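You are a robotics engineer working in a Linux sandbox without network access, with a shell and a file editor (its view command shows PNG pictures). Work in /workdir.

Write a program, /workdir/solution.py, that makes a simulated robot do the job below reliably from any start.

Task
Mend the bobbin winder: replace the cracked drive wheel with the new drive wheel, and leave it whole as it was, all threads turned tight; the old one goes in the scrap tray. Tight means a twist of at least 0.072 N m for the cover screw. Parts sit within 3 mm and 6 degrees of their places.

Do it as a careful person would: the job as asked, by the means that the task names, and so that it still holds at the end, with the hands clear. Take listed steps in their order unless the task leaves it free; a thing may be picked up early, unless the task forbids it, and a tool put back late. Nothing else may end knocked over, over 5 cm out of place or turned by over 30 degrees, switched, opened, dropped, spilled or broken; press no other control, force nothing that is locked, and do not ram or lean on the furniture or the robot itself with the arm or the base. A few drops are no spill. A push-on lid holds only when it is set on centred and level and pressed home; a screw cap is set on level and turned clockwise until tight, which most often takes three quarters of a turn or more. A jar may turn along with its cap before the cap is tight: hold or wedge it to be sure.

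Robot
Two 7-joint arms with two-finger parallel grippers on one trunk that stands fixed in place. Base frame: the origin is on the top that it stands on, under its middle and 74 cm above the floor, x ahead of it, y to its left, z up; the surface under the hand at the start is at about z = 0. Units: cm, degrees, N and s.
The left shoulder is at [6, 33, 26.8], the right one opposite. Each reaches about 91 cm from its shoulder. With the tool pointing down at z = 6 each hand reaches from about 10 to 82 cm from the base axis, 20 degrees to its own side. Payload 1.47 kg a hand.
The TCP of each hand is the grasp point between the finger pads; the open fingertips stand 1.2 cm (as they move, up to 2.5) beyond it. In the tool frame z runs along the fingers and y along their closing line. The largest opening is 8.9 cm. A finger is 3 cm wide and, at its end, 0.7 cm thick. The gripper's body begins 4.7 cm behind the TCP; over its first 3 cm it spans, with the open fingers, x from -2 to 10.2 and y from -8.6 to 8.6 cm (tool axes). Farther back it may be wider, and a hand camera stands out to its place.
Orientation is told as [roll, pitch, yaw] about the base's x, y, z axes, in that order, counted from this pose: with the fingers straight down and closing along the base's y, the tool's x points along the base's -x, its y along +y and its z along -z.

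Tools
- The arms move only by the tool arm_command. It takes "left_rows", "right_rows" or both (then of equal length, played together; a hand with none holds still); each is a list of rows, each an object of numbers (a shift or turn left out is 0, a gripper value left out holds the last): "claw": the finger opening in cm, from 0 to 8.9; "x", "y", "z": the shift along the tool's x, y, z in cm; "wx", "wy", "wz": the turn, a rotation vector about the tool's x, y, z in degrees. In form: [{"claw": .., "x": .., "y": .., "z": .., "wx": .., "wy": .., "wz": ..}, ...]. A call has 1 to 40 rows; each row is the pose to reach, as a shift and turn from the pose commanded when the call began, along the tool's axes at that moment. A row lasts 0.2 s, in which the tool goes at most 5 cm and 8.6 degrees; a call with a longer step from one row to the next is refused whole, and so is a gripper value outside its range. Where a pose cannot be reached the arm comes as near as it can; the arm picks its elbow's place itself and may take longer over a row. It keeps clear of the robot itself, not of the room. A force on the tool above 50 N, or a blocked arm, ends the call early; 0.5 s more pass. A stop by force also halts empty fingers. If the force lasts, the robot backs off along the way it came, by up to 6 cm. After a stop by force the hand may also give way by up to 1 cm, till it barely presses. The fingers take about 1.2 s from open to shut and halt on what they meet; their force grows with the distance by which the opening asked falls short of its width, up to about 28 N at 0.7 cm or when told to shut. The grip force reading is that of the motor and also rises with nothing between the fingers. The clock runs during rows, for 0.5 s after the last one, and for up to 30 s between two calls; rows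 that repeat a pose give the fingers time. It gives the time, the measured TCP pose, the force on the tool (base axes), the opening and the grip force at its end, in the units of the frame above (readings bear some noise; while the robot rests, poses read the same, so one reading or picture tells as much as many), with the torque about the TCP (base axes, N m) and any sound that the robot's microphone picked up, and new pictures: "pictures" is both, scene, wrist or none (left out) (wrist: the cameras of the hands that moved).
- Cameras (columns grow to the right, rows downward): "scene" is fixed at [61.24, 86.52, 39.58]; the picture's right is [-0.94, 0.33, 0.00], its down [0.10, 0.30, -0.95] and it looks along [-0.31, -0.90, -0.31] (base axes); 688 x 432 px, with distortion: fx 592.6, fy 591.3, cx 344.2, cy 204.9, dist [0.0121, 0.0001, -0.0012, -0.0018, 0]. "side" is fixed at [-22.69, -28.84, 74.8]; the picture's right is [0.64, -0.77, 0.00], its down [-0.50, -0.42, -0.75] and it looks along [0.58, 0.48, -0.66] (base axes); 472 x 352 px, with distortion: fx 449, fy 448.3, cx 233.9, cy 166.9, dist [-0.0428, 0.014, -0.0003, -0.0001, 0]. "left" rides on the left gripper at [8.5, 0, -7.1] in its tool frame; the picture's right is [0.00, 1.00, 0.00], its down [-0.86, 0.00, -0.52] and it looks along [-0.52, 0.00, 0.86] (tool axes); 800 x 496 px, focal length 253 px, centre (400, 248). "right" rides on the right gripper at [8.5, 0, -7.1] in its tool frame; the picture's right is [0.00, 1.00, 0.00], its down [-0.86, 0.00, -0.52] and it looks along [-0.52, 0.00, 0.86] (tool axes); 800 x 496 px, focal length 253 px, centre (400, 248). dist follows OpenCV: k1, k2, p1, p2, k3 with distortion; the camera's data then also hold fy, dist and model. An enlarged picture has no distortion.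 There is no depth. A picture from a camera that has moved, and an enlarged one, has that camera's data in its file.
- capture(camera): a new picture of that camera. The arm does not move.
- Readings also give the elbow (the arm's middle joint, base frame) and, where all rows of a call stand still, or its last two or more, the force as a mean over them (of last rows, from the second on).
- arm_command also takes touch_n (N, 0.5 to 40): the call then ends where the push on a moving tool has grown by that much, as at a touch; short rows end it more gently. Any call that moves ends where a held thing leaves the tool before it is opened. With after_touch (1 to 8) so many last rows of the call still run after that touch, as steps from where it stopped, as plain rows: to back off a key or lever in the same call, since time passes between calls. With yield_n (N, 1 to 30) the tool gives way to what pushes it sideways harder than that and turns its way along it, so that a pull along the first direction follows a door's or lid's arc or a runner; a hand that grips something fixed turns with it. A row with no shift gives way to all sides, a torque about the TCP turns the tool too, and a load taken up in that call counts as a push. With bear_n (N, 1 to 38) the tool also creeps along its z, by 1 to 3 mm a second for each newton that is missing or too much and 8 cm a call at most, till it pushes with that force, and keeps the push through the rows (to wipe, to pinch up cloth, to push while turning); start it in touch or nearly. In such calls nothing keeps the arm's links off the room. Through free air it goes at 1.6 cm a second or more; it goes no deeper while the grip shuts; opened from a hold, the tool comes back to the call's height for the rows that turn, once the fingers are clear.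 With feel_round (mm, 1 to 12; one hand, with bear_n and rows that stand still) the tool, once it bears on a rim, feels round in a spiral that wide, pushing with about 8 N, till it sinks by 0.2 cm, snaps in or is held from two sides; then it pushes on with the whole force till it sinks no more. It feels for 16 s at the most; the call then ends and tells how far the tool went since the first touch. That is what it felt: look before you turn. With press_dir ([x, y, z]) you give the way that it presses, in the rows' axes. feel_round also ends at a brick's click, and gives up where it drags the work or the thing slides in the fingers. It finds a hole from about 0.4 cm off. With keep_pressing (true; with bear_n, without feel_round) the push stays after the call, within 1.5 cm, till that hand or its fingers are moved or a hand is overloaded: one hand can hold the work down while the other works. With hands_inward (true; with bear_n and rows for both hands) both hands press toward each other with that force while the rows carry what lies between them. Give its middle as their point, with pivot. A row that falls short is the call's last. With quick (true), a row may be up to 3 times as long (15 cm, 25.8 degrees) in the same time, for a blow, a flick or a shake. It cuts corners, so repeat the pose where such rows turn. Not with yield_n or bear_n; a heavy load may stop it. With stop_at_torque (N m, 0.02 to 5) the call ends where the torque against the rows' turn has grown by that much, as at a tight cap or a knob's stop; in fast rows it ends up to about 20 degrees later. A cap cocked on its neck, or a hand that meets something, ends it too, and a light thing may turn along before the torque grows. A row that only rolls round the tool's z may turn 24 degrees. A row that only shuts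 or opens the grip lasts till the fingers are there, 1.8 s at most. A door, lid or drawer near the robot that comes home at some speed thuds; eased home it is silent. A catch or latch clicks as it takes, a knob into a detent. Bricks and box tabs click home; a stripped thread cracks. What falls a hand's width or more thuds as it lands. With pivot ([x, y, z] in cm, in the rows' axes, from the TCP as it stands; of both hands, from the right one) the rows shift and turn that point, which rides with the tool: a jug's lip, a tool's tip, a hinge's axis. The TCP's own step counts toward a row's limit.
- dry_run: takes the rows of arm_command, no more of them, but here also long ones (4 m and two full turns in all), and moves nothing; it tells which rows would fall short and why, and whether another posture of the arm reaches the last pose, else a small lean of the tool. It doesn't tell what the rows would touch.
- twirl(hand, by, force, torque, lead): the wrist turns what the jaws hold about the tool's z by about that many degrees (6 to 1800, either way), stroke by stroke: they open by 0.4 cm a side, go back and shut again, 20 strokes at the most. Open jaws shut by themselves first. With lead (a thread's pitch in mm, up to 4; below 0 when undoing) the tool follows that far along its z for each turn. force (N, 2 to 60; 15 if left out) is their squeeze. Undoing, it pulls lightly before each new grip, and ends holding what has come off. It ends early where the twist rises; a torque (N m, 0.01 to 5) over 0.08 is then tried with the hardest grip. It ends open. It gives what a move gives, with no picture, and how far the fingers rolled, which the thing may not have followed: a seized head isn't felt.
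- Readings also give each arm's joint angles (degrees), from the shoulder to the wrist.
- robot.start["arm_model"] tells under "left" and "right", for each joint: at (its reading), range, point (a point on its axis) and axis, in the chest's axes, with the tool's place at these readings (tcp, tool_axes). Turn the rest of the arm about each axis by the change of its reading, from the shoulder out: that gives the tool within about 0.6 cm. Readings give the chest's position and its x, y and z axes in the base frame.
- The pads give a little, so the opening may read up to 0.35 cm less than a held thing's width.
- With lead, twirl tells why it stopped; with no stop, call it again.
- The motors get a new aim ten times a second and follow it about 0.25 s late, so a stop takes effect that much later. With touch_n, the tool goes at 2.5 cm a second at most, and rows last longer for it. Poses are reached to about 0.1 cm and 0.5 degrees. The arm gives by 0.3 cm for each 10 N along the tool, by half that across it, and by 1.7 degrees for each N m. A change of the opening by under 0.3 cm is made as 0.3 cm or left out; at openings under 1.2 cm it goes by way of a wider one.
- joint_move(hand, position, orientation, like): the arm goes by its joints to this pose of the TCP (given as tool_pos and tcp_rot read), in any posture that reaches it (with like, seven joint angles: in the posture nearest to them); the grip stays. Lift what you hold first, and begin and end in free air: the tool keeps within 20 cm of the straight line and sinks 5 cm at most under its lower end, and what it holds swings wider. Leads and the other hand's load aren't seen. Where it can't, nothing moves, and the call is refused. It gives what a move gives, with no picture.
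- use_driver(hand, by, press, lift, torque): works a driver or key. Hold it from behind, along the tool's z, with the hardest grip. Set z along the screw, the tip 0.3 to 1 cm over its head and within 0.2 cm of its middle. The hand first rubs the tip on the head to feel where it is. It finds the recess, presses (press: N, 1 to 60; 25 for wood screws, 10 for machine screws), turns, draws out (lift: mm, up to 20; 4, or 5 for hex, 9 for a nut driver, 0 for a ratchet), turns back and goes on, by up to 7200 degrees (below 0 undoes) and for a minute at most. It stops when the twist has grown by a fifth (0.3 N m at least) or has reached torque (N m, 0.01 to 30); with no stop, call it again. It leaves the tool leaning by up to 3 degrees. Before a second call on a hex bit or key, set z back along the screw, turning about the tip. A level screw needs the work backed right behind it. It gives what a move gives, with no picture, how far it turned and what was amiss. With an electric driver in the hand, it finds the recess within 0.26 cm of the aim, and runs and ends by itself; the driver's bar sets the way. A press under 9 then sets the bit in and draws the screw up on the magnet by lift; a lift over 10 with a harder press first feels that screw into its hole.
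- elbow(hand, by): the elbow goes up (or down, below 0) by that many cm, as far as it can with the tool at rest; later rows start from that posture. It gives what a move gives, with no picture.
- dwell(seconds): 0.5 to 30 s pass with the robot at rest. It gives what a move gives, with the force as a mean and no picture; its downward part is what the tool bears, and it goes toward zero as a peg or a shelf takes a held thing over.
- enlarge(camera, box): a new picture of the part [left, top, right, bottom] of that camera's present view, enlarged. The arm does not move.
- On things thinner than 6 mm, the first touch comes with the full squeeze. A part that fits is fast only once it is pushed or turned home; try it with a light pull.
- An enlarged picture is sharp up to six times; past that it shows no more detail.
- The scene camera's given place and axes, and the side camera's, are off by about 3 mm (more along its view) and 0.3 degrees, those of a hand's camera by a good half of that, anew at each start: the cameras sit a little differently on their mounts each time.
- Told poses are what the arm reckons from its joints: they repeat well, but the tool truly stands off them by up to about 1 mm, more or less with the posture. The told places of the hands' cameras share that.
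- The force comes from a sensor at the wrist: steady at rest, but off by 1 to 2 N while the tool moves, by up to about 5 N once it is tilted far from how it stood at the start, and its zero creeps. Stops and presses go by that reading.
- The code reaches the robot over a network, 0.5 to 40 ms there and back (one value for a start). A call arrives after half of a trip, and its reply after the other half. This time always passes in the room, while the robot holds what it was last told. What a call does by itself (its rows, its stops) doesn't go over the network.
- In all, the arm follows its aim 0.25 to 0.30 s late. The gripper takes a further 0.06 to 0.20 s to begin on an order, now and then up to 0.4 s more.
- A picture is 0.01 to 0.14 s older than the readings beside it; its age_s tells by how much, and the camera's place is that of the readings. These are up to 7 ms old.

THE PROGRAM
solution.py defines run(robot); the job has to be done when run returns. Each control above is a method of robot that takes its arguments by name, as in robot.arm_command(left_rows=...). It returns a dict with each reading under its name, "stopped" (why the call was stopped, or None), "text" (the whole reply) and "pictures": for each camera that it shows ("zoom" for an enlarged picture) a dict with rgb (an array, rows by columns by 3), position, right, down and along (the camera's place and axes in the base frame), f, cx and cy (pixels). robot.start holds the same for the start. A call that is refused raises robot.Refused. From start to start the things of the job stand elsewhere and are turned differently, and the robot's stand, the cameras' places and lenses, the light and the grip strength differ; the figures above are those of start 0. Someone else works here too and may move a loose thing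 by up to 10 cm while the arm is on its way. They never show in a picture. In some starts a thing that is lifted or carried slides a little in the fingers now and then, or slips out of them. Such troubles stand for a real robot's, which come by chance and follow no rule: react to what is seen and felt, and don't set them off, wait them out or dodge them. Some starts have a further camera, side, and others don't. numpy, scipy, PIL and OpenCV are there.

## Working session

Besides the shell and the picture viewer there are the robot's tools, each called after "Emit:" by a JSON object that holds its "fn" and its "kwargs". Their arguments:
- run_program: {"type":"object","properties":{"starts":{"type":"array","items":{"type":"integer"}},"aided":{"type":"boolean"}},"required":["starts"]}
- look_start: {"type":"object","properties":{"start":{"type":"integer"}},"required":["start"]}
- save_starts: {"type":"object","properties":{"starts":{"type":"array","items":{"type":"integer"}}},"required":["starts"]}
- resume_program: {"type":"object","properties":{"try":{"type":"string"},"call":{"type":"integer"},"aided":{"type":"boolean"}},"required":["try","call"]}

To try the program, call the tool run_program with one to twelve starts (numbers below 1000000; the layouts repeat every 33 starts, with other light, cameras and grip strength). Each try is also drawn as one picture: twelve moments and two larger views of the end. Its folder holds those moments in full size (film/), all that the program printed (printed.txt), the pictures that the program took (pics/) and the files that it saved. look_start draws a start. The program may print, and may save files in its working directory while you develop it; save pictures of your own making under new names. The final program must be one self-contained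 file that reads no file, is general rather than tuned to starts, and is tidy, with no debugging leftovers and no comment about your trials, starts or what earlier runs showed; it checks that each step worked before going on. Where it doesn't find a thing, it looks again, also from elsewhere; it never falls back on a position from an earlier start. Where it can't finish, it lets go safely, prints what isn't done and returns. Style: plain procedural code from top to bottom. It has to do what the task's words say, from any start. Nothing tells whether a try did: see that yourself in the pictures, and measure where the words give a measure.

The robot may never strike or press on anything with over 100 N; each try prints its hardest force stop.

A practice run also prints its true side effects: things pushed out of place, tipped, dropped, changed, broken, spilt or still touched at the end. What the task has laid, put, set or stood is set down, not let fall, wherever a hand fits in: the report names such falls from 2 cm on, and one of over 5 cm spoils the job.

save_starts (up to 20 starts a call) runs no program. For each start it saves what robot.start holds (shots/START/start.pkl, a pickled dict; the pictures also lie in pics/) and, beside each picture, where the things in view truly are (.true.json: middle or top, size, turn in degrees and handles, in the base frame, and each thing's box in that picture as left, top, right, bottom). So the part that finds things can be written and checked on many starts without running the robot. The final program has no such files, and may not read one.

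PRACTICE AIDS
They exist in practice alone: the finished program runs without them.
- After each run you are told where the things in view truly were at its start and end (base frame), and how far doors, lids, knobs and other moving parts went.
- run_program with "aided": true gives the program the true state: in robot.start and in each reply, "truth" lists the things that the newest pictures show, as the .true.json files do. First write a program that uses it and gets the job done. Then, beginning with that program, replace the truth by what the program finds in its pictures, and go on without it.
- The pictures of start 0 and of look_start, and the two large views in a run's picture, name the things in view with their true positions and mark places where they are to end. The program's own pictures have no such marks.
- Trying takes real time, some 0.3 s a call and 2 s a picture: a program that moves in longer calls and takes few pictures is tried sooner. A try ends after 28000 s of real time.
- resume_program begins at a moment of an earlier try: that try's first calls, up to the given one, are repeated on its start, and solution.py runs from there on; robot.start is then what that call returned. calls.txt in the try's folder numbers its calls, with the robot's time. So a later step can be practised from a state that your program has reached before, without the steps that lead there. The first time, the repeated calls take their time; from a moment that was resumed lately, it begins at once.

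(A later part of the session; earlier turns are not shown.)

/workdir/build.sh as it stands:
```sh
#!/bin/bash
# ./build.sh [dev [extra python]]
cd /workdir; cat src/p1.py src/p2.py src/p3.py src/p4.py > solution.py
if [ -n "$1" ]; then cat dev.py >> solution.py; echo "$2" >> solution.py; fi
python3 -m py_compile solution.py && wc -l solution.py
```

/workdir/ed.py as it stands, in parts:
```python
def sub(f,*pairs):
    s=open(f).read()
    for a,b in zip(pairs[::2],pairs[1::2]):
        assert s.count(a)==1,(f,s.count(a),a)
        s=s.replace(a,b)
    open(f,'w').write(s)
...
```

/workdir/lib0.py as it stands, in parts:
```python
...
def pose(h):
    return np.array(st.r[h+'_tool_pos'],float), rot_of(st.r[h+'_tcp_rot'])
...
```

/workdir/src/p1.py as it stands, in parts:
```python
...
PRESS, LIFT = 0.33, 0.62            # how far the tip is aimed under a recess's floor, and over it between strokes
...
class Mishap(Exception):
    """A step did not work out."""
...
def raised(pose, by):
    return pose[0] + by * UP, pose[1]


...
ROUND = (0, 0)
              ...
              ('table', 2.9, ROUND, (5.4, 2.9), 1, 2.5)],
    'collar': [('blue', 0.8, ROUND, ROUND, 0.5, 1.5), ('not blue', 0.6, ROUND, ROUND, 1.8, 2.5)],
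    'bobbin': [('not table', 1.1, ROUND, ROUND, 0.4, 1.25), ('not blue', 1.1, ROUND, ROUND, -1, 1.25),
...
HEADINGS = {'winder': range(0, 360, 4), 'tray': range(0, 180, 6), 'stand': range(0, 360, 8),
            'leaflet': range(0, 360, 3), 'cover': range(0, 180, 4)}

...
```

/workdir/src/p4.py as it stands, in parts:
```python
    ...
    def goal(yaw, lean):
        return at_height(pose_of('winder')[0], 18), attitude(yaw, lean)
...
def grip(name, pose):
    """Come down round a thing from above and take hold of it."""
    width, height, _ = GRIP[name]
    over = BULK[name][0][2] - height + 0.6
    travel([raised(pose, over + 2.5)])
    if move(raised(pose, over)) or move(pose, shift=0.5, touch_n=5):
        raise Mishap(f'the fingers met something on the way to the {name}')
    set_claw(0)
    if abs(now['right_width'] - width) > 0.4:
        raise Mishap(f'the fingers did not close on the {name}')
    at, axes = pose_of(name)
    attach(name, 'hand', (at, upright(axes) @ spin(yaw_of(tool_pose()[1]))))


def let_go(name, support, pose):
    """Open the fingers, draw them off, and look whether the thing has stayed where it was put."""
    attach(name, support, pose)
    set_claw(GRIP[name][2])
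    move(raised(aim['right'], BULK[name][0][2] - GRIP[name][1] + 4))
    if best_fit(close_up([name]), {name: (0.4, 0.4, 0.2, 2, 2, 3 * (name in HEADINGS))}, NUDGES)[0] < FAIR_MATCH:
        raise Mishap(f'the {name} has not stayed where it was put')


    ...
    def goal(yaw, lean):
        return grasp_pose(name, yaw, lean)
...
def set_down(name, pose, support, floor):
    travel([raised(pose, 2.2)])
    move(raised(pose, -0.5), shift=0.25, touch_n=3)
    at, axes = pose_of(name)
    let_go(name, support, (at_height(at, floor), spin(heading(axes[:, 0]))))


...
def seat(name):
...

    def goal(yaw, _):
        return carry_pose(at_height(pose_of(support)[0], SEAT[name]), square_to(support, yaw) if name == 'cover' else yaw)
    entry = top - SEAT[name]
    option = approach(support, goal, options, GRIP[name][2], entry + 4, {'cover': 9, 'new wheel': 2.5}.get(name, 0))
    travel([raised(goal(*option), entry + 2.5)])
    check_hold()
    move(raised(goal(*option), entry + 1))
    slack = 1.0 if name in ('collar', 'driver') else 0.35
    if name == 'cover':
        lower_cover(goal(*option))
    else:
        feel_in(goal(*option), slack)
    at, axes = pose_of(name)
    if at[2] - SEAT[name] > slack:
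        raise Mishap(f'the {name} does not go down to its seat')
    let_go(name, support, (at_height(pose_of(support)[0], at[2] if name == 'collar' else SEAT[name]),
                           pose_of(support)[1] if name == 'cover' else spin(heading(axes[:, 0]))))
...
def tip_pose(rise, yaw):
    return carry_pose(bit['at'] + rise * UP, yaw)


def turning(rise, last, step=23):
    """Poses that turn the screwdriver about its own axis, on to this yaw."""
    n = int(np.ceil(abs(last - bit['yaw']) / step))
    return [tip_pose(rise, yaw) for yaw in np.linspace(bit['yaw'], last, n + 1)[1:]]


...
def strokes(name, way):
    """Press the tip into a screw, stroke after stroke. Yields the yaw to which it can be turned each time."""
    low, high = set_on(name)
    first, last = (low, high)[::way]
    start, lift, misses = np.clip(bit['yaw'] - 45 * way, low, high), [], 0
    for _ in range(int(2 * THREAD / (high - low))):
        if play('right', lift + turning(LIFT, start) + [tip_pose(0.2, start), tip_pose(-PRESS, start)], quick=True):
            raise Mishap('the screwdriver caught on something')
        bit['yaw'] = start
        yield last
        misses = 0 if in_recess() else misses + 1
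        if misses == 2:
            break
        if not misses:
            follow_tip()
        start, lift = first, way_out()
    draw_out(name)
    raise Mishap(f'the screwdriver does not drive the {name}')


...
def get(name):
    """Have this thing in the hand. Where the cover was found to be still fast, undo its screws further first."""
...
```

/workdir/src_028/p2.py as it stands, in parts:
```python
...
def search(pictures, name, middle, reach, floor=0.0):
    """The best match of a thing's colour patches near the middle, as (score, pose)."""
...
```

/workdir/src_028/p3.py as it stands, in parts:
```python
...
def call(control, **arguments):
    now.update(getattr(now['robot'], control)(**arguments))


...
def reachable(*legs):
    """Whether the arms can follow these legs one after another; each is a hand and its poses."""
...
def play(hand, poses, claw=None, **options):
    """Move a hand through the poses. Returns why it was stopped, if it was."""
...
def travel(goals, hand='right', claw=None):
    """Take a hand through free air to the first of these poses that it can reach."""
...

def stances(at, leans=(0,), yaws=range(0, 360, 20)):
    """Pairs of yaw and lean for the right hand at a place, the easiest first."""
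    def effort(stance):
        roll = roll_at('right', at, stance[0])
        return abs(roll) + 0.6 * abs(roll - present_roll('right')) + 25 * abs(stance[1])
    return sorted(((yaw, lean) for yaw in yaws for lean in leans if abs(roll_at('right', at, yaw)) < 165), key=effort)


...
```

Emit:
{"fn": "resume_program", "kwargs": {"try": "032_start10", "call": 366}}

```text
start 10: the program ran to its end; ended at 416 s after 4 calls; force stops 0; side effects: bw hood is still touched; picture: runs/033_start10/film.png
truly, at the start (base frame, cm): bobbin winder middle [17.1, -19.7, 5.5], turned -49.0 degrees; new drive wheel middle [42.1, -38.2, 1.1], turned -156.0 degrees; wheel cover middle [15.1, -17.5, 6.9], turned -49.0 degrees; bobbin middle [15.1, -17.5, 10.0], turned -49.0 degrees; cover screw middle [12.2, -14.2, 8.0], turned -49.0 degrees; cover screw middle [18.0, -20.8, 8.0], turned -49.0 degrees; bobbin collar middle [15.1, -17.5, 9.0], turned -49.0 degrees; scrap top [24.1, -5.8, 0.4], turned -30.0 degrees; leaflet middle [50.7, 2.9, 13.3], turned -59.0 degrees; cross screwdriver middle [54.9, -30.6, 7.8], turned -40.0 degrees; scrap tray middle [24.1, -5.8, 1.1], turned -30.0 degrees
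truly, at the end (base frame, cm): bobbin winder middle [17.1, -19.8, 5.5], turned -49.0 degrees; new drive wheel middle [15.1, -17.5, 6.9], turned 9.0 degrees; wheel cover middle [15.1, -17.4, 7.4], turned 133.0 degrees; bobbin middle [35.1, -16.5, 0.6], turned -88.0 degrees; cover screw middle [18.0, -20.8, 8.5], turned -59.0 degrees; cover screw middle [12.2, -14.2, 8.5], turned -120.0 degrees; bobbin collar middle [32.4, -21.8, 0.5], turned 38.0 degrees; cracked drive wheel middle [24.4, -6.0, 1.5], turned -96.0 degrees; scrap top [24.1, -5.8, 0.4], turned -30.0 degrees; scrap tray middle [24.1, -5.8, 1.1], turned -30.0 degrees; leaflet middle [50.7, 2.9, 13.3], turned -59.0 degrees; cross screwdriver middle [54.8, -30.4, 7.8], turned -23.0 degrees
[44.3, -62.5, 23.6, 181.1, 23.8, 61.4, -89.0] [-12.49, -48.12, 44.61] time_s: 413.3
left_tool_pos: [34.15, 22.83, 41.9]
left_tcp_rot: [0.0, 12.0, 160.1]
left_ft_force: [0.6, 0.0, 0.5]
left_wrist_torque: [-0.01, 0.12, -0.02]
left_width: 0.0
left_finger_force: 22.8
left_j
right hand would fall short: row 2 (row 2: the arm would meet the robot's body; short by 0.3 cm and 0.0 degrees; another posture of the arm reaches the last pose)
[15.05, -17.42, 9.77] [-0.3, -0.7, -3.6] None ['time_s: 414.4', "right joints allow a turn about the tool's z of: [0.0, -90.0]"]
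[15.05, -17.42, 9.77] [-0.3, -0.5, -3.7] [44.3, -62.5, 23.6, 181.1, 23.8, 61.4, -89.0] [-12.49, -48.12, 44.61]
[15.05, -17.42, 9.77] [-0.3, -0.5, -3.7] None
```

```bash
cd /workdir && cat > e2.py <<'EOF'
from ed import *
f='src/p4.py'
sub(f,"""        if play('right', lift + turning(LIFT, start) + [tip_pose(0.2, start), tip_pose(-PRESS, start)], quick=True):
""","""        down = [tip_pose(rise, start) for rise in (LIFT, LIFT, 0.45, 0.2, -PRESS)]
        if play('right', lift + turning(LIFT, start) + down, quick=True):
""",
"""    slack = 1.0 if name in ('collar', 'driver') else 0.35
""","""    slack = {'collar': 1.0, 'driver': 1.0, 'cover': 0.7}.get(name, 0.35)
    make_reachable(raised(goal(*option), -0.5))
""",
"""    travel([raised(pose, over + 2.5)])
""","""    travel([raised(pose, over + 2.5)])
    make_reachable(pose)
""",
"""    travel([raised(pose, 2.2)])
""","""    travel([raised(pose, 2.2)])
    make_reachable(raised(pose, -0.3))
""")
f='src/p3.py'
sub(f,"""def stances(at,""",'''def make_reachable(pose):
    """Lower the right elbow until the hand can go straight on to this pose."""
    for _ in range(6):
        if reachable(('right', [pose])):
            return
        call('elbow', hand='right', by=-4)
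    raise Mishap('the right arm cannot reach down there')


def stances(at,''')
f='src/p1.py'
sub(f,"""    'collar': [('blue',""","""    'driver': [('yellow', 1.3, ROUND, (3.5, 1.1), -2, 0), ('not yellow', 1.3, ROUND, (3.7, 1.3), 0.3, 1.2)],
    'collar': [('blue',""","'cover': range(0, 180, 4)}","'cover': range(0, 180, 4), 'driver': range(0, 180, 4)}")
f='src/p4.py'
sub(f,"(0.4, 0.4, 0.2, 2, 2, 3 * (name in HEADINGS))","(0.4, 0.4, 0.2, 2, 2, 3 * (name == 'cover'))")
EOF
python3 e2.py && ./build.sh dev "TRIES=4"
```

```text
1519 solution.py
```

Emit:
{"fn": "run_program", "kwargs": {"starts": [1,3,4,6,7,9,11,12,14,15,16,18], "aided": true}}

```text
start 1: the program ran to its end; ended at 761 s after 592 calls; force stops 0; side effects: none; picture: runs/034_start1/film.png
truly, at the start (base frame, cm): bobbin winder middle [31.4, -21.0, 5.5], turned -55.0 degrees; new drive wheel middle [36.6, -41.3, 1.1], turned -155.0 degrees; wheel cover middle [29.7, -18.5, 6.9], turned -55.0 degrees; bobbin middle [29.7, -18.5, 10.0], turned -55.0 degrees; cover screw middle [27.2, -14.9, 8.0], turned -55.0 degrees; cover screw middle [32.2, -22.1, 8.0], turned -55.0 degrees; bobbin collar middle [29.7, -18.5, 9.0], turned -55.0 degrees; scrap top [11.2, -7.8, 0.4], turned -83.0 degrees; leaflet middle [57.1, -1.5, 13.3], turned -51.0 degrees; cross screwdriver middle [53.9, -33.4, 7.8], turned -47.0 degrees; scrap tray middle [11.2, -7.8, 1.1], turned -83.0 degrees
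truly, at the end (base frame, cm): bobbin winder middle [31.4, -21.0, 5.5], turned -55.0 degrees; new drive wheel middle [29.7, -18.6, 6.9], turned -166.0 degrees; wheel cover middle [29.7, -18.5, 6.9], turned -55.0 degrees; bobbin middle [29.7, -18.6, 10.0], turned -49.0 degrees; cover screw middle [27.2, -14.9, 8.0], turned 38.0 degrees; cover screw middle [32.2, -22.2, 8.0], turned 161.0 degrees; bobbin collar middle [29.7, -18.5, 9.0], turned -11.0 degrees; cracked drive wheel middle [11.4, -7.8, 1.5], turned -77.0 degrees; scrap top [11.2, -7.8, 0.4], turned -83.0 degrees; cross screwdriver middle [54.0, -33.4, 7.8], turned -75.0 degrees; scrap tray middle [11.2, -7.8, 1.1], turned -83.0 degrees; leaflet middle [57.1, -1.5, 13.3], turned -51.0 degrees
Trying again: the screwdriver does not drive the second screw.
  t 264.4 step 5
Trying again: the cover does not come free.
  t 314.0 step 7
The bobbin winder is mended.
t 761.1 cpu 26

start 3: the program ran to its end; ended at 650 s after 512 calls; force stops 0; side effects: none; picture: runs/034_start3/film.png
truly, at the start (base frame, cm): bobbin winder middle [31.3, -11.2, 5.5], turned -47.0 degrees; new drive wheel middle [28.4, -32.7, 1.1], turned 72.0 degrees; wheel cover middle [29.2, -9.0, 6.9], turned -47.0 degrees; bobbin middle [29.2, -9.0, 10.0], turned -47.0 degrees; cover screw middle [26.3, -5.8, 8.0], turned -47.0 degrees; cover screw middle [32.2, -12.3, 8.0], turned -47.0 degrees; bobbin collar middle [29.2, -9.0, 9.0], turned -47.0 degrees; scrap top [15.6, -16.6, 0.4], turned -53.0 degrees; cross screwdriver middle [51.9, -30.0, 7.8], turned -41.0 degrees; leaflet middle [51.2, 4.9, 13.3], turned -44.0 degrees
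truly, at the end (base frame, cm): bobbin winder middle [31.3, -11.3, 5.5], turned -47.0 degrees; new drive wheel middle [29.2, -9.1, 6.9], turned 127.0 degrees; wheel cover middle [29.2, -9.0, 6.9], turned -47.0 degrees; bobbin middle [29.3, -9.1, 10.0], turned -22.0 degrees; cover screw middle [26.2, -5.8, 8.0], turned 67.0 degrees; cover screw middle [32.2, -12.3, 8.0], turned 37.0 degrees; bobbin collar middle [29.2, -9.1, 9.0], turned -3.0 degrees; cracked drive wheel middle [15.5, -17.0, 1.5], turned -96.0 degrees; scrap top [15.6, -16.6, 0.4], turned -53.0 degrees; scrap tray middle [15.6, -16.6, 1.1], turned -53.0 degrees; leaflet middle [51.2, 4.9, 13.3], turned -44.0 degrees; cross screwdriver middle [51.8, -29.9, 7.8], turned -23.0 degrees
Trying again: the screwdriver caught on something.
  t 103.3 step 4
Trying again: the fingers did not close on the new wheel.
  t 324.9 step 9
Trying again: the screwdriver does not drive the second screw.
  t 531.9 step 12
The bobbin winder is mended.
t 650.1 cpu 25

start 4: the program ran to its end; ended at 499 s after 394 calls; force stops 0; side effects: none; picture: runs/034_start4/film.png
truly, at the start (base frame, cm): bobbin winder middle [26.6, -24.9, 5.5], turned 7.0 degrees; new drive wheel middle [43.4, -45.5, 1.1], turned -72.0 degrees; wheel cover middle [23.6, -25.3, 6.9], turned 7.0 degrees; bobbin middle [23.6, -25.3, 10.0], turned 7.0 degrees; cover screw middle [19.3, -25.9, 8.0], turned 7.0 degrees; cover screw middle [28.0, -24.7, 8.0], turned 7.0 degrees; bobbin collar middle [23.6, -25.3, 9.0], turned 7.0 degrees; scrap top [12.9, -6.0, 0.4], turned -13.0 degrees; leaflet middle [51.4, -1.7, 13.3], turned -37.0 degrees; cross screwdriver middle [57.4, -30.6, 7.8], turned -41.0 degrees
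truly, at the end (base frame, cm): bobbin winder middle [26.5, -25.0, 5.5], turned 7.0 degrees; new drive wheel middle [43.4, -45.5, 1.1], turned -72.0 degrees; wheel cover middle [23.5, -25.4, 7.0], turned 8.0 degrees; bobbin middle [27.6, -9.3, 0.6], turned 28.0 degrees; cover screw middle [6.8, -19.0, 0.4], turned -9.0 degrees; cover screw middle [26.7, -24.5, 8.8], turned -132.0 degrees; bobbin collar middle [32.7, -39.3, 0.5], turned 10.0 degrees; scrap top [12.9, -6.0, 0.4], turned -13.0 degrees; cross screwdriver middle [35.0, -33.2, 1.2], turned 76.0 degrees; leaflet middle [51.4, -1.7, 13.3], turned -37.0 degrees
Trying again: the screwdriver does not drive the second screw.
  t 286.6 step 5
Trying again: the cover does not come free.
  t 334.8 step 7
Trying again: the screwdriver does not drive the first screw.
  t 391.3 step 8
Trying again: the screwdriver does not drive the first screw.
  t 415.4 step 8
Trying again: the first screw has not come out.
  t 431.3 step 8
Trying again: the screwdriver does not drive the first screw.
  t 454.4 step 8
Trying again: the fingers met something on the way to the cover.
  t 466.8 step 8
Also, cannot see how the driver sits in the fingers.
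Also, the driver has not stayed where it was put.
Stopped: the fingers met something on the way to the cover. Not done: take the cover off; lay the cracked wheel in the scrap tray; fit the new wheel; put the cover on; tighten the first screw; tighten the second screw; put the screwdriver back; put the collar on; press the collar home; put the bobbin on.
t 498.8 cpu 22

start 6: the program ran to its end; ended at 372 s after 288 calls; force stops 0; side effects: none; picture: runs/034_start6/film.png
truly, at the start (base frame, cm): bobbin winder middle [31.5, -20.8, 5.5], turned -6.0 degrees; new drive wheel middle [36.5, -39.7, 1.1], turned -48.0 degrees; wheel cover middle [28.5, -20.5, 6.9], turned -6.0 degrees; bobbin middle [28.5, -20.5, 10.0], turned -6.0 degrees; cover screw middle [24.1, -20.0, 8.0], turned -6.0 degrees; cover screw middle [32.9, -21.0, 8.0], turned -6.0 degrees; bobbin collar middle [28.5, -20.5, 9.0], turned -6.0 degrees; scrap top [31.4, 3.1, 0.4], turned -20.0 degrees; leaflet middle [58.2, 4.4, 13.3], turned -38.0 degrees; scrap tray middle [31.4, 3.1, 1.1], turned -20.0 degrees; cross screwdriver middle [59.7, -30.0, 7.8], turned -39.0 degrees
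truly, at the end (base frame, cm): bobbin winder middle [31.5, -20.8, 5.5], turned -6.0 degrees; new drive wheel middle [28.5, -20.5, 6.9], turned -5.0 degrees; wheel cover middle [50.7, -43.4, 1.5], turned -26.0 degrees; bobbin middle [24.4, -6.4, 0.6], turned 34.0 degrees; cover screw middle [48.0, -46.7, 0.3], turned 111.0 degrees; cover screw middle [51.2, -47.4, 0.8], turned -167.0 degrees; bobbin collar middle [42.6, -7.2, 0.5], turned 58.0 degrees; cracked drive wheel middle [31.5, 3.2, 1.5], turned 37.0 degrees; scrap top [31.4, 3.2, 0.4], turned -20.0 degrees; cross screwdriver middle [59.8, -30.1, 7.8], turned 24.0 degrees
Trying again: the new wheel slipped out of the fingers.
  t 316.4 step 9
Trying again: the cover slipped out of the fingers.
  t 355.6 step 10
Trying again: the hand cannot get at the cover.
  t 359.7 step 10
Trying again: the hand cannot get at the cover.
  t 363.7 step 10
Stopped: the hand cannot get at the cover. Not done: put the cover on; tighten the first screw; tighten the second screw; put the screwdriver back; put the collar on; press the collar home; put the bobbin on.
t 371.5 cpu 16

start 7: the program ran to its end; ended at 587 s after 440 calls; force stops 0; side effects: none; picture: runs/034_start7/film.png
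truly, at the start (base frame, cm): bobbin winder middle [34.6, -14.1, 5.5], turned -24.0 degrees; new drive wheel middle [26.5, -37.1, 1.1], turned -106.0 degrees; wheel cover middle [31.9, -12.9, 6.9], turned -24.0 degrees; bobbin middle [31.9, -12.9, 10.0], turned -24.0 degrees; cover screw middle [27.8, -11.1, 8.0], turned -24.0 degrees; cover screw middle [35.9, -14.7, 8.0], turned -24.0 degrees; bobbin collar middle [31.9, -12.9, 9.0], turned -24.0 degrees; scrap top [15.3, -1.0, 0.4], turned -49.0 degrees; leaflet middle [54.8, -2.1, 13.3], turned -44.0 degrees; cross screwdriver middle [52.8, -33.6, 7.8], turned -51.0 degrees; scrap tray middle [15.3, -1.0, 1.1], turned -49.0 degrees
truly, at the end (base frame, cm): bobbin winder middle [34.6, -14.1, 5.5], turned -25.0 degrees; new drive wheel middle [31.9, -12.8, 6.9], turned -87.0 degrees; wheel cover middle [31.9, -12.9, 7.0], turned -25.0 degrees; bobbin middle [34.0, -28.9, 0.6], turned -65.0 degrees; cover screw middle [28.7, -11.2, 8.7], turned -16.0 degrees; cover screw middle [35.9, -14.7, 8.0], turned 70.0 degrees; bobbin collar middle [27.9, 2.1, 0.5], turned 31.0 degrees; cracked drive wheel middle [15.4, -1.1, 1.5], turned 37.0 degrees; scrap top [15.3, -1.0, 0.4], turned -49.0 degrees; cross screwdriver middle [52.7, -34.0, 7.8], turned -155.0 degrees; leaflet middle [54.8, -2.1, 13.3], turned -44.0 degrees
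Trying again: the screwdriver does not drive the second screw.
  t 498.3 step 12
Trying again: the screwdriver does not drive the second screw.
  t 521.0 step 12
Trying again: the screwdriver does not drive the second screw.
  t 543.3 step 12
Stopped: the screwdriver does not drive the second screw. Not done: tighten the second screw; put the screwdriver back; put the collar on; press the collar home; put the bobbin on.
t 587.2 cpu 21

start 9: the program ran to its end; ended at 651 s after 520 calls; force stops 0; side effects: none; picture: runs/034_start9/film.png
truly, at the start (base frame, cm): bobbin winder middle [20.2, -21.0, 5.5], turned -74.0 degrees; new drive wheel middle [32.8, -12.4, 1.1], turned 27.0 degrees; wheel cover middle [19.3, -18.1, 6.9], turned -74.0 degrees; bobbin middle [19.3, -18.1, 10.0], turned -74.0 degrees; cover screw middle [18.1, -13.9, 8.0], turned -74.0 degrees; cover screw middle [20.5, -22.3, 8.0], turned -74.0 degrees; bobbin collar middle [19.3, -18.1, 9.0], turned -74.0 degrees; scrap top [28.2, 1.5, 0.4], turned 137.0 degrees; leaflet middle [57.4, -1.3, 13.3], turned -49.0 degrees; cross screwdriver middle [52.0, -28.2, 7.8], turned -45.0 degrees; scrap tray middle [28.2, 1.5, 1.1], turned 137.0 degrees
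truly, at the end (base frame, cm): bobbin winder middle [20.2, -21.0, 5.5], turned -74.0 degrees; new drive wheel middle [19.3, -18.1, 6.9], turned 68.0 degrees; wheel cover middle [19.3, -18.0, 6.9], turned -74.0 degrees; bobbin middle [19.3, -18.1, 10.0], turned -64.0 degrees; cover screw middle [18.1, -13.9, 8.0], turned 2.0 degrees; cover screw middle [20.6, -22.3, 8.0], turned 81.0 degrees; bobbin collar middle [19.3, -18.1, 9.0], turned 65.0 degrees; cracked drive wheel middle [28.0, 1.5, 1.5], turned -95.0 degrees; scrap top [28.2, 1.6, 0.4], turned 137.0 degrees; scrap tray middle [28.2, 1.6, 1.1], turned 137.0 degrees; cross screwdriver middle [51.8, -28.4, 7.8], turned -53.0 degrees; leaflet middle [57.4, -1.3, 13.3], turned -49.0 degrees
Trying again: the screwdriver does not drive the second screw.
  t 575.1 step 12
The bobbin winder is mended.
t 650.6 cpu 21

start 11: the program ran to its end; ended at 667 s after 486 calls; force stops 1, the hardest at 60 N; side effects: none; picture: runs/034_start11/film.png
truly, at the start (base frame, cm): bobbin winder middle [37.0, -19.7, 5.5], turned -36.0 degrees; new drive wheel middle [47.0, -39.3, 1.1], turned 64.0 degrees; wheel cover middle [34.6, -18.0, 6.9], turned -36.0 degrees; bobbin middle [34.6, -18.0, 10.0], turned -36.0 degrees; cover screw middle [31.0, -15.4, 8.0], turned -36.0 degrees; cover screw middle [38.2, -20.6, 8.0], turned -36.0 degrees; bobbin collar middle [34.6, -18.0, 9.0], turned -36.0 degrees; scrap top [19.2, -4.5, 0.4], turned -66.0 degrees; leaflet middle [48.9, -2.3, 13.3], turned -34.0 degrees; cross screwdriver middle [53.9, -29.1, 7.8], turned -40.0 degrees; scrap tray middle [19.2, -4.5, 1.1], turned -66.0 degrees
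truly, at the end (base frame, cm): bobbin winder middle [37.0, -19.8, 5.5], turned -36.0 degrees; new drive wheel middle [34.6, -18.0, 6.9], turned 73.0 degrees; wheel cover middle [34.7, -18.0, 6.9], turned -36.0 degrees; bobbin middle [34.6, -18.0, 10.0], turned -32.0 degrees; cover screw middle [31.0, -15.4, 8.0], turned -130.0 degrees; cover screw middle [38.2, -20.6, 8.0], turned -36.0 degrees; bobbin collar middle [34.6, -18.0, 9.0], turned -5.0 degrees; cracked drive wheel middle [19.1, -4.5, 1.5], turned 35.0 degrees; scrap top [19.2, -4.5, 0.4], turned -66.0 degrees; leaflet middle [48.9, -2.3, 13.3], turned -34.0 degrees; cross screwdriver middle [54.0, -29.4, 7.8], turned -72.0 degrees; scrap tray middle [19.2, -4.5, 1.1], turned -66.0 degrees
Trying again: the screwdriver does not drive the second screw.
  t 244.8 step 5
The bobbin winder is mended.
t 666.5 cpu 25

start 12: the program ran to its end; ended at 791 s after 623 calls; force stops 0; side effects: none; picture: runs/034_start12/film.png
truly, at the start (base frame, cm): bobbin winder middle [32.9, -13.7, 5.5], turned -4.0 degrees; new drive wheel middle [40.5, -38.9, 1.1], turned -108.0 degrees; wheel cover middle [29.9, -13.4, 6.9], turned -4.0 degrees; bobbin middle [29.9, -13.4, 10.0], turned -4.0 degrees; cover screw middle [25.5, -13.1, 8.0], turned -4.0 degrees; cover screw middle [34.3, -13.8, 8.0], turned -4.0 degrees; bobbin collar middle [29.9, -13.4, 9.0], turned -4.0 degrees; scrap top [16.5, -2.0, 0.4], turned -27.0 degrees; leaflet middle [52.5, 9.0, 13.3], turned -30.0 degrees; cross screwdriver middle [52.3, -24.5, 7.8], turned -38.0 degrees; scrap tray middle [16.5, -2.0, 1.1], turned -27.0 degrees
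truly, at the end (base frame, cm): bobbin winder middle [32.9, -13.8, 5.5], turned -5.0 degrees; new drive wheel middle [29.9, -13.5, 6.9], turned -89.0 degrees; wheel cover middle [29.9, -13.6, 6.9], turned -5.0 degrees; bobbin middle [29.9, -13.5, 10.0], turned -8.0 degrees; cover screw middle [25.5, -13.1, 8.0], turned -98.0 degrees; cover screw middle [34.2, -13.9, 8.0], turned 98.0 degrees; bobbin collar middle [29.9, -13.5, 9.0], turned 37.0 degrees; cracked drive wheel middle [16.6, -1.9, 1.5], turned 35.0 degrees; scrap top [16.5, -2.0, 0.4], turned -27.0 degrees; cross screwdriver middle [52.2, -24.4, 7.8], turned -46.0 degrees; scrap tray middle [16.5, -2.0, 1.1], turned -27.0 degrees; leaflet middle [52.5, 9.0, 13.3], turned -30.0 degrees
Trying again: the cover does not come free.
  t 300.0 step 7
Trying again: the screwdriver does not drive the second screw.
  t 372.7 step 9
Trying again: the screwdriver does not drive the second screw.
  t 396.3 step 9
Trying again: the fingers did not close on the new wheel.
  t 481.8 step 12
The bobbin winder is mended.
t 791.1 cpu 28

start 14: the program ran to its end; ended at 1016 s after 843 calls; force stops 0; side effects: none; picture: runs/034_start14/film.png
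truly, at the start (base frame, cm): bobbin winder middle [23.5, -8.6, 5.5], turned -2.0 degrees; new drive wheel middle [26.7, -28.1, 1.1], turned -121.0 degrees; wheel cover middle [20.5, -8.5, 6.9], turned -2.0 degrees; bobbin middle [20.5, -8.5, 10.0], turned -2.0 degrees; cover screw middle [16.1, -8.3, 8.0], turned -2.0 degrees; cover screw middle [24.9, -8.7, 8.0], turned -2.0 degrees; bobbin collar middle [20.5, -8.5, 9.0], turned -2.0 degrees; scrap top [11.4, 14.0, 0.4], turned -82.0 degrees; cross screwdriver middle [42.5, -24.9, 7.8], turned -46.0 degrees; leaflet middle [44.6, 3.1, 13.3], turned -47.0 degrees
truly, at the end (base frame, cm): bobbin winder middle [23.5, -8.7, 5.5], turned -3.0 degrees; new drive wheel middle [20.5, -8.6, 6.9], turned -97.0 degrees; wheel cover middle [20.4, -8.4, 7.0], turned -6.0 degrees; bobbin middle [23.6, 3.4, 0.6], turned 37.0 degrees; cover screw middle [15.9, -7.8, 8.0], turned 165.0 degrees; cover screw middle [24.9, -8.8, 8.0], turned -88.0 degrees; bobbin collar middle [36.5, -35.4, 0.5], turned -29.0 degrees; cracked drive wheel middle [11.5, 14.0, 1.5], turned 36.0 degrees; scrap top [11.4, 14.0, 0.4], turned -82.0 degrees; cross screwdriver middle [42.6, -24.9, 7.8], turned -158.0 degrees; leaflet middle [44.6, 3.1, 13.3], turned -47.0 degrees; scrap tray middle [11.4, 14.0, 1.1], turned -82.0 degrees
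Trying again: the cover does not come free.
  t 281.6 step 7
Trying again: the screwdriver does not drive the second screw.
  t 602.4 step 15
Trying again: the screwdriver does not drive the second screw.
  t 895.7 step 15
Trying again: the screwdriver does not drive the second screw.
  t 944.8 step 15
Stopped: the screwdriver does not drive the second screw. Not done: tighten the second screw; put the screwdriver back; put the collar on; press the collar home; put the bobbin on.
t 1016.2 cpu 32

start 15: the program ran to its end; ended at 196 s after 152 calls; force stops 0; side effects: bw driver is still touched; picture: runs/034_start15/film.png
truly, at the start (base frame, cm): bobbin winder middle [24.1, -23.5, 5.5], turned 11.0 degrees; new drive wheel middle [29.3, -44.9, 1.1], turned 14.0 degrees; wheel cover middle [21.2, -24.1, 6.9], turned 11.0 degrees; bobbin middle [21.2, -24.1, 10.0], turned 11.0 degrees; cover screw middle [16.9, -24.9, 8.0], turned 11.0 degrees; cover screw middle [25.5, -23.2, 8.0], turned 11.0 degrees; bobbin collar middle [21.2, -24.0, 9.0], turned 11.0 degrees; scrap top [9.3, -11.3, 0.4], turned -47.0 degrees; leaflet middle [44.3, 7.7, 13.3], turned -54.0 degrees; cross screwdriver middle [52.9, -29.9, 7.8], turned -38.0 degrees
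truly, at the end (base frame, cm): bobbin winder middle [24.1, -23.5, 5.5], turned 11.0 degrees; new drive wheel middle [29.3, -44.9, 1.1], turned 14.0 degrees; wheel cover middle [21.2, -24.1, 7.0], turned 11.0 degrees; bobbin middle [24.1, -7.9, 0.6], turned 53.0 degrees; cover screw middle [16.9, -24.9, 8.0], turned 158.0 degrees; cover screw middle [25.6, -23.2, 8.5], turned 141.0 degrees; bobbin collar middle [36.6, -36.3, 0.5], turned 143.0 degrees; scrap top [9.3, -11.3, 0.4], turned -47.0 degrees; cross screwdriver middle [16.7, -25.0, 16.5], turned -46.0 degrees; scrap tray middle [9.3, -11.3, 1.1], turned -47.0 degrees; leaflet middle [44.3, 7.7, 13.3], turned -54.0 degrees
.py", line 1439, in call
    _call(control, **a); _calls[0] += 1
    ~~~~~^^^^^^^^^^^^^^
  File "solution.py", line 577, in call
    now.update(getattr(now['robot'], control)(**arguments))
               ~~~~~~~~~~~~~~~~~~~~~~~~~~~~~~^^^^^^^^^^^^^
           ~~~~~~~~~~~~^^
Refused: row 1 steps farther than a row can; nothing moved

t 195.5 cpu 13

start 16: the program ran to its end; ended at 805 s after 636 calls; force stops 0; side effects: none; picture: runs/034_start16/film.png
truly, at the start (base frame, cm): bobbin winder middle [20.0, -18.9, 5.5], turned -92.0 degrees; new drive wheel middle [35.0, -32.3, 1.1], turned 44.0 degrees; wheel cover middle [20.1, -15.9, 6.9], turned -92.0 degrees; bobbin middle [20.1, -15.9, 10.0], turned -92.0 degrees; cover screw middle [20.3, -11.5, 8.0], turned -92.0 degrees; cover screw middle [19.9, -20.3, 8.0], turned -92.0 degrees; bobbin collar middle [20.1, -15.9, 9.0], turned -92.0 degrees; scrap top [26.7, 8.9, 0.4], turned -70.0 degrees; leaflet middle [54.6, -9.0, 13.3], turned -42.0 degrees; cross screwdriver middle [50.2, -32.8, 7.8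], turned -51.0 degrees; scrap tray middle [26.7, 8.9, 1.1], turned -70.0 degrees
truly, at the end (base frame, cm): bobbin winder middle [20.0, -18.9, 5.5], turned -92.0 degrees; new drive wheel middle [20.1, -16.0, 6.9], turned 107.0 degrees; wheel cover middle [20.2, -15.8, 6.9], turned 87.0 degrees; bobbin middle [20.1, -15.9, 10.0], turned -86.0 degrees; cover screw middle [19.9, -20.3, 8.0], turned 157.0 degrees; cover screw middle [20.3, -11.5, 8.0], turned 28.0 degrees; bobbin collar middle [20.1, -15.9, 9.0], turned 66.0 degrees; cracked drive wheel middle [26.8, 8.7, 1.5], turned -98.0 degrees; scrap top [26.7, 9.0, 0.4], turned -70.0 degrees; scrap tray middle [26.7, 9.0, 1.1], turned -70.0 degrees; cross screwdriver middle [50.0, -32.8, 7.8], turned -123.0 degrees; leaflet middle [54.6, -9.0, 13.3], turned -42.0 degrees
Trying again: the screwdriver does not drive the first screw.
  t 123.6 step 4
Trying again: the screwdriver does not drive the first screw.
  t 158.7 step 4
Trying again: the screwdriver does not drive the second screw.
  t 275.3 step 5
Trying again: the cover slipped out of the fingers.
  t 497.2 step 10
The bobbin winder is mended.
t 805.2 cpu 27

start 18: the program ran to its end; ended at 772 s after 760 calls; force stops 0; side effects: none; picture: runs/034_start18/film.png
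truly, at the start (base frame, cm): bobbin winder middle [27.3, -23.9, 5.5], turned -105.0 degrees; new drive wheel middle [9.7, -16.5, 1.1], turned -28.0 degrees; wheel cover middle [28.1, -21.0, 6.9], turned -105.0 degrees; bobbin middle [28.1, -21.0, 10.0], turned -105.0 degrees; cover screw middle [29.3, -16.8, 8.0], turned -105.0 degrees; cover screw middle [26.9, -25.3, 8.0], turned -105.0 degrees; bobbin collar middle [28.1, -21.0, 9.0], turned -105.0 degrees; scrap top [20.9, -2.6, 0.4], turned 34.0 degrees; cross screwdriver middle [24.0, -46.9, 7.8], turned -89.0 degrees; leaflet middle [49.9, -17.9, 13.3], turned -90.0 degrees; scrap tray middle [20.9, -2.6, 1.1], turned 34.0 degrees
truly, at the end (base frame, cm): bobbin winder middle [27.3, -23.9, 5.5], turned -105.0 degrees; new drive wheel middle [28.1, -21.0, 6.9], turned -33.0 degrees; wheel cover middle [28.0, -21.1, 7.0], turned -108.0 degrees; bobbin middle [33.1, -8.1, 0.6], turned -85.0 degrees; cover screw middle [29.2, -16.8, 8.5], turned 59.0 degrees; cover screw middle [25.8, -25.3, 8.7], turned 89.0 degrees; bobbin collar middle [36.2, -47.2, 0.5], turned -57.0 degrees; cracked drive wheel middle [21.0, -2.6, 1.5], turned -95.0 degrees; scrap top [20.9, -2.6, 0.4], turned 34.0 degrees; cross screwdriver middle [24.0, -46.8, 7.8], turned 158.0 degrees; leaflet middle [49.9, -17.9, 13.3], turned -90.0 degrees
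Trying again: the right arm cannot reach down there.
  t 306.0 step 9
Trying again: the screwdriver does not drive the first screw.
  t 412.0 step 11
Trying again: the screwdriver does not drive the first screw.
  t 434.7 step 11
Trying again: the screwdriver does not drive the first screw.
  t 642.5 step 11
Stopped: the screwdriver does not drive the first screw. Not done: tighten the first screw; tighten the second screw; put the screwdriver back; put the collar on; press the collar home; put the bobbin on.
t 771.6 cpu 23
```

```bash
cd /workdir
cat > sc.py <<'EOF'
import sys,re,numpy as np
run,t0,t1=sys.argv[1],float(sys.argv[2]),float(sys.argv[3])
ref=None;out=[]
for l in open(f'runs/{run}/log.txt'):
    try:t=float(l.split()[0])
    except: continue
    if not t0<=t<=t1 or ' OFF ' in l: continue
    c=l.split()[1]
    if 'STEP' in l or 'MISHAP' in l: print(' '.join(l.split())[:90]); continue
    if 'measured winder' in l or '  truth' in l:
        print(t,c,'MEAS' if 'meas' in l else 'TRUE',*re.findall(r"(?:True|False) (\[.*?\] \S+ \[.*?\])",l),*[x.replace(',','') for x in re.findall(r"ver screw', (.*?)\)",l)]); ref=None; continue
    if '_driver [0. 0. 0.]' in l: print('   hold',l.split()[3],re.search(r"'all': (\S+)}",l)[1],*[' '.join(x.replace(',','').split()) for x in re.findall(r"array\((.*?)\)",l)]); continue
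    m=re.search(r" r (\d+) .*\] \[([^,]*), ([^,]*), ([^\]]*)\] F \[([^\]]*)\] T (\S+) w (\S+) el (\S+) J7 (\S+).*array\(\[([^\]]*)\]\)\)(.*)",l)
    if m:
        p=np.array([float(x) for x in m[10].split(',')]);F=[round(float(x)) for x in m[5].split(',')]
        if p[2]>11: continue
        if ref is None: ref=p; print('   ref',p)
        print(f"{t:.0f} {c} n{m[1]} J{m[9]} e{m[8]} F{F[0]},{F[1]},{F[2]} T{m[6]} {100*(p[0]-ref[0]):.0f},{100*(p[1]-ref[1]):.0f} z{p[2]}",m[11].strip()[:60])
EOF
python3 sc.py 034_start7 465 525; python3 sc.py 034_start18 385 436
```

```text
   ref [ 35.9  -14.73   8.42]
466 #321 n1 J-67 e56 F-2,-1,6 T0.03 0,0 z8.42 
466 #322 n1 J-55 e56 F-2,0,6 T0.03 1,-1 z8.41 
467 #323 n1 J-44 e56 F-3,0,6 T0.04 -1,-1 z8.41 
468 #324 n1 J-33 e56 F-3,-1,7 T0.04 -1,-1 z8.41 
469 #325 n1 J-21 e56 F-2,-1,6 T0.03 0,0 z8.41 
469 #326 n1 J-10 e56 F-2,0,6 T0.02 0,0 z8.39 
470 #327 n1 J1 e56 F-2,-1,6 T0.03 4,3 z8.39 
471 #328 n1 J13 e56 F-1,-2,6 T0.02 4,1 z8.39 
472 #329 n1 J24 e56 F-2,-1,6 T0.03 2,2 z8.38 
472 #330 n1 J35 e56 F-2,-2,6 T0.08 3,-1 z8.38 
473 #331 n1 J46 e56 F-2,0,6 T0.18 2,-3 z8.37 
474 #332 n1 J44 e56 F-2,-1,6 T0.0 4,-1 z8.37 
477 #333 n6 J44 e56 F-1,-1,0 T0.02 1,-2 z9.05 
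   hold 048_driver 0.9 [-0.04 -0.03 -0.13 0.24 -0.93 0. ]
478.4 #335 STEP driver tighten ('second screw',)
480.5 #339 MEAS [ 31.89 -12.89  -0.02] -25.1 [8.85, 9.36] [27.8 -10.7 8.7] 45.0 52 [35.9 -14.7 8.0] 70.0 0
   hold 050_driver 0.95 [-0.03 0. 0. 0.06 -0.01 0. ]
   ref [ 27.83 -11.08  10.45]
482 #343 n1 J4 e54 F0,0,-1 T0.02 0,0 z10.45 
484 #346 n7 J-36 e54 F0,-1,0 T0.02 11,6 z8.72 
487 #347 n8 J126 e54 F0,0,-1 T0.02 10,4 z8.71 
492 #348 n23 J-117 e54 F-1,-1,1 T0.02 4,7 z8.74 
495 #349 n12 J126 e54 F-1,-1,0 T0.02 6,1 z8.7 
497 #350 n6 J126 e54 F0,-1,-1 T0.01 1,5 z9.62 
   hold 051_driver 0.97 [ 0.02 -0.06 -0.01 -0.05 -0.02 -0. ]
498.3 #352 MISHAP <run_path>.Mishap: the screwdriver does not drive the second screw
498.3 #354 TRUE [27.8 -10.7 8.7] 51.0 57 [35.9 -14.7 8.0] 70.0 0
503.2 #360 MEAS [ 31.88 -12.9   -0.01] -25.2 [8.85, 9.27] [27.8 -10.7 8.7] 51.0 57 [35.9 -14.7 8.0] 70.0 0
   hold 053_driver 0.97 [-0.01 0.08 0.01 -0.13 0.04 -0. ]
   ref [ 27.98 -11.    10.45]
505 #364 n1 J-12 e54 F0,-1,0 T0.02 0,0 z10.45 
507 #367 n7 J-53 e54 F0,-1,2 T0.03 -6,-2 z8.71 
509 #368 n8 J110 e54 F-4,-2,2 T0.03 -33,-8 z8.63 
514 #369 n23 J-133 e53 F-1,-1,3 T0.01 -4,2 z8.76 
518 #370 n12 J111 e54 F-2,0,0 T0.02 -10,-1 z8.66 
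519 #371 n6 J110 e54 F0,0,-1 T0.02 -5,-2 z9.52 
   hold 054_driver 0.94 [-0.11 -0.03 0.01 0.07 -0.59 0. ]
521.0 #373 MISHAP <run_path>.Mishap: the screwdriver does not drive the second screw
521.0 #375 TRUE [28.3 -10.7 8.7] 19.0 70 [35.9 -14.7 8.0] 70.0 0
   ref [ 23.96 -46.95   5.17]
392 #364 n10 J2 e49 F0,0,-1 T-0.01 0,0 z5.17 ['hardest press of base, trunk or arm so far: 60 N', 'stops 
394.5 #368 MEAS [ 28.14 -21.01   0.01] -105.0 [9.31, 9.26] [29.2 -16.8 8.5] 59.0 0 [26.7 -25.4 8.7] 97.0 53
   hold 062_driver 0.76 [ 0.01 0.05 0.27 -0.33 3.88 0. ]
   ref [ 27.01 -25.23  10.49]
396 #372 n1 J-8 e50 F0,0,-1 T0.0 0,0 z10.49 ['hardest press of base, trunk or arm so far: 60 N', 'stops 
398 #375 n7 J-42 e50 F0,0,0 T0.0 -8,-3 z8.67 ['hardest press of base, trunk or arm so far: 60 N', 'stops 
401 #376 n8 J100 e43 F0,0,-1 T-0.01 1,-2 z8.69 ['hardest press of base, trunk or arm so far: 60 N', 'stops 
406 #377 n23 J-114 e46 F0,0,-1 T0.0 -3,-3 z8.62 ['hardest press of base, trunk or arm so far: 60 N', 'stops 
409 #378 n12 J101 e43 F0,0,-1 T0.0 -6,-2 z8.62 ['hardest press of base, trunk or arm so far: 60 N', 'stops 
410 #379 n6 J101 e43 F0,0,-1 T-0.01 -7,2 z9.58 ['hardest press of base, trunk or arm so far: 60 N', 'stops 
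   hold 063_driver 0.94 [-0.06 0. -0. 0.07 -0.13 -0. ]
412.0 #381 MISHAP <run_path>.Mishap: the screwdriver does not drive the first screw
412.0 #383 TRUE [29.2 -16.8 8.5] 59.0 0 [26.6 -25.5 8.7] 95.0 48
417.2 #389 MEAS [ 28.14 -21.01   0.02] -105.3 [8.91, 9.22] [29.2 -16.8 8.5] 59.0 0 [26.6 -25.5 8.7] 95.0 48
   hold 065_driver 0.94 [ 0.03 0. 0.02 -0.01 0.17 0. ]
   ref [ 26.96 -25.33  10.15]
419 #393 n1 J-20 e50 F0,0,-1 T0.0 0,0 z10.15 ['hardest press of base, trunk or arm so far: 60 N', 'stops 
421 #396 n7 J-55 e50 F-1,0,2 T0.0 3,-1 z8.4 ['hardest press of base, trunk or arm so far: 60 N', 'stops 
423 #397 n8 J87 e45 F0,0,3 T0.01 6,4 z8.41 ['hardest press of base, trunk or arm so far: 60 N', 'stops 
428 #398 n23 J-129 e44 F-1,0,2 T-0.01 2,13 z8.4 ['hardest press of base, trunk or arm so far: 60 N', 'stops 
431 #399 n12 J87 e45 F0,0,3 T0.01 4,10 z8.37 ['hardest press of base, trunk or arm so far: 60 N', 'stops 
433 #400 n6 J87 e45 F0,0,-1 T-0.01 4,10 z9.21 ['hardest press of base, trunk or arm so far: 60 N', 'stops 
   hold 066_driver 0.88 [-0. -0.02 -0.06 0.13 -0.14 -0. ]
434.7 #402 MISHAP <run_path>.Mishap: the screwdriver does not drive the first screw
434.7 #404 TRUE [29.2 -16.8 8.5] 59.0 0 [26.4 -25.4 8.7] 96.0 47
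```

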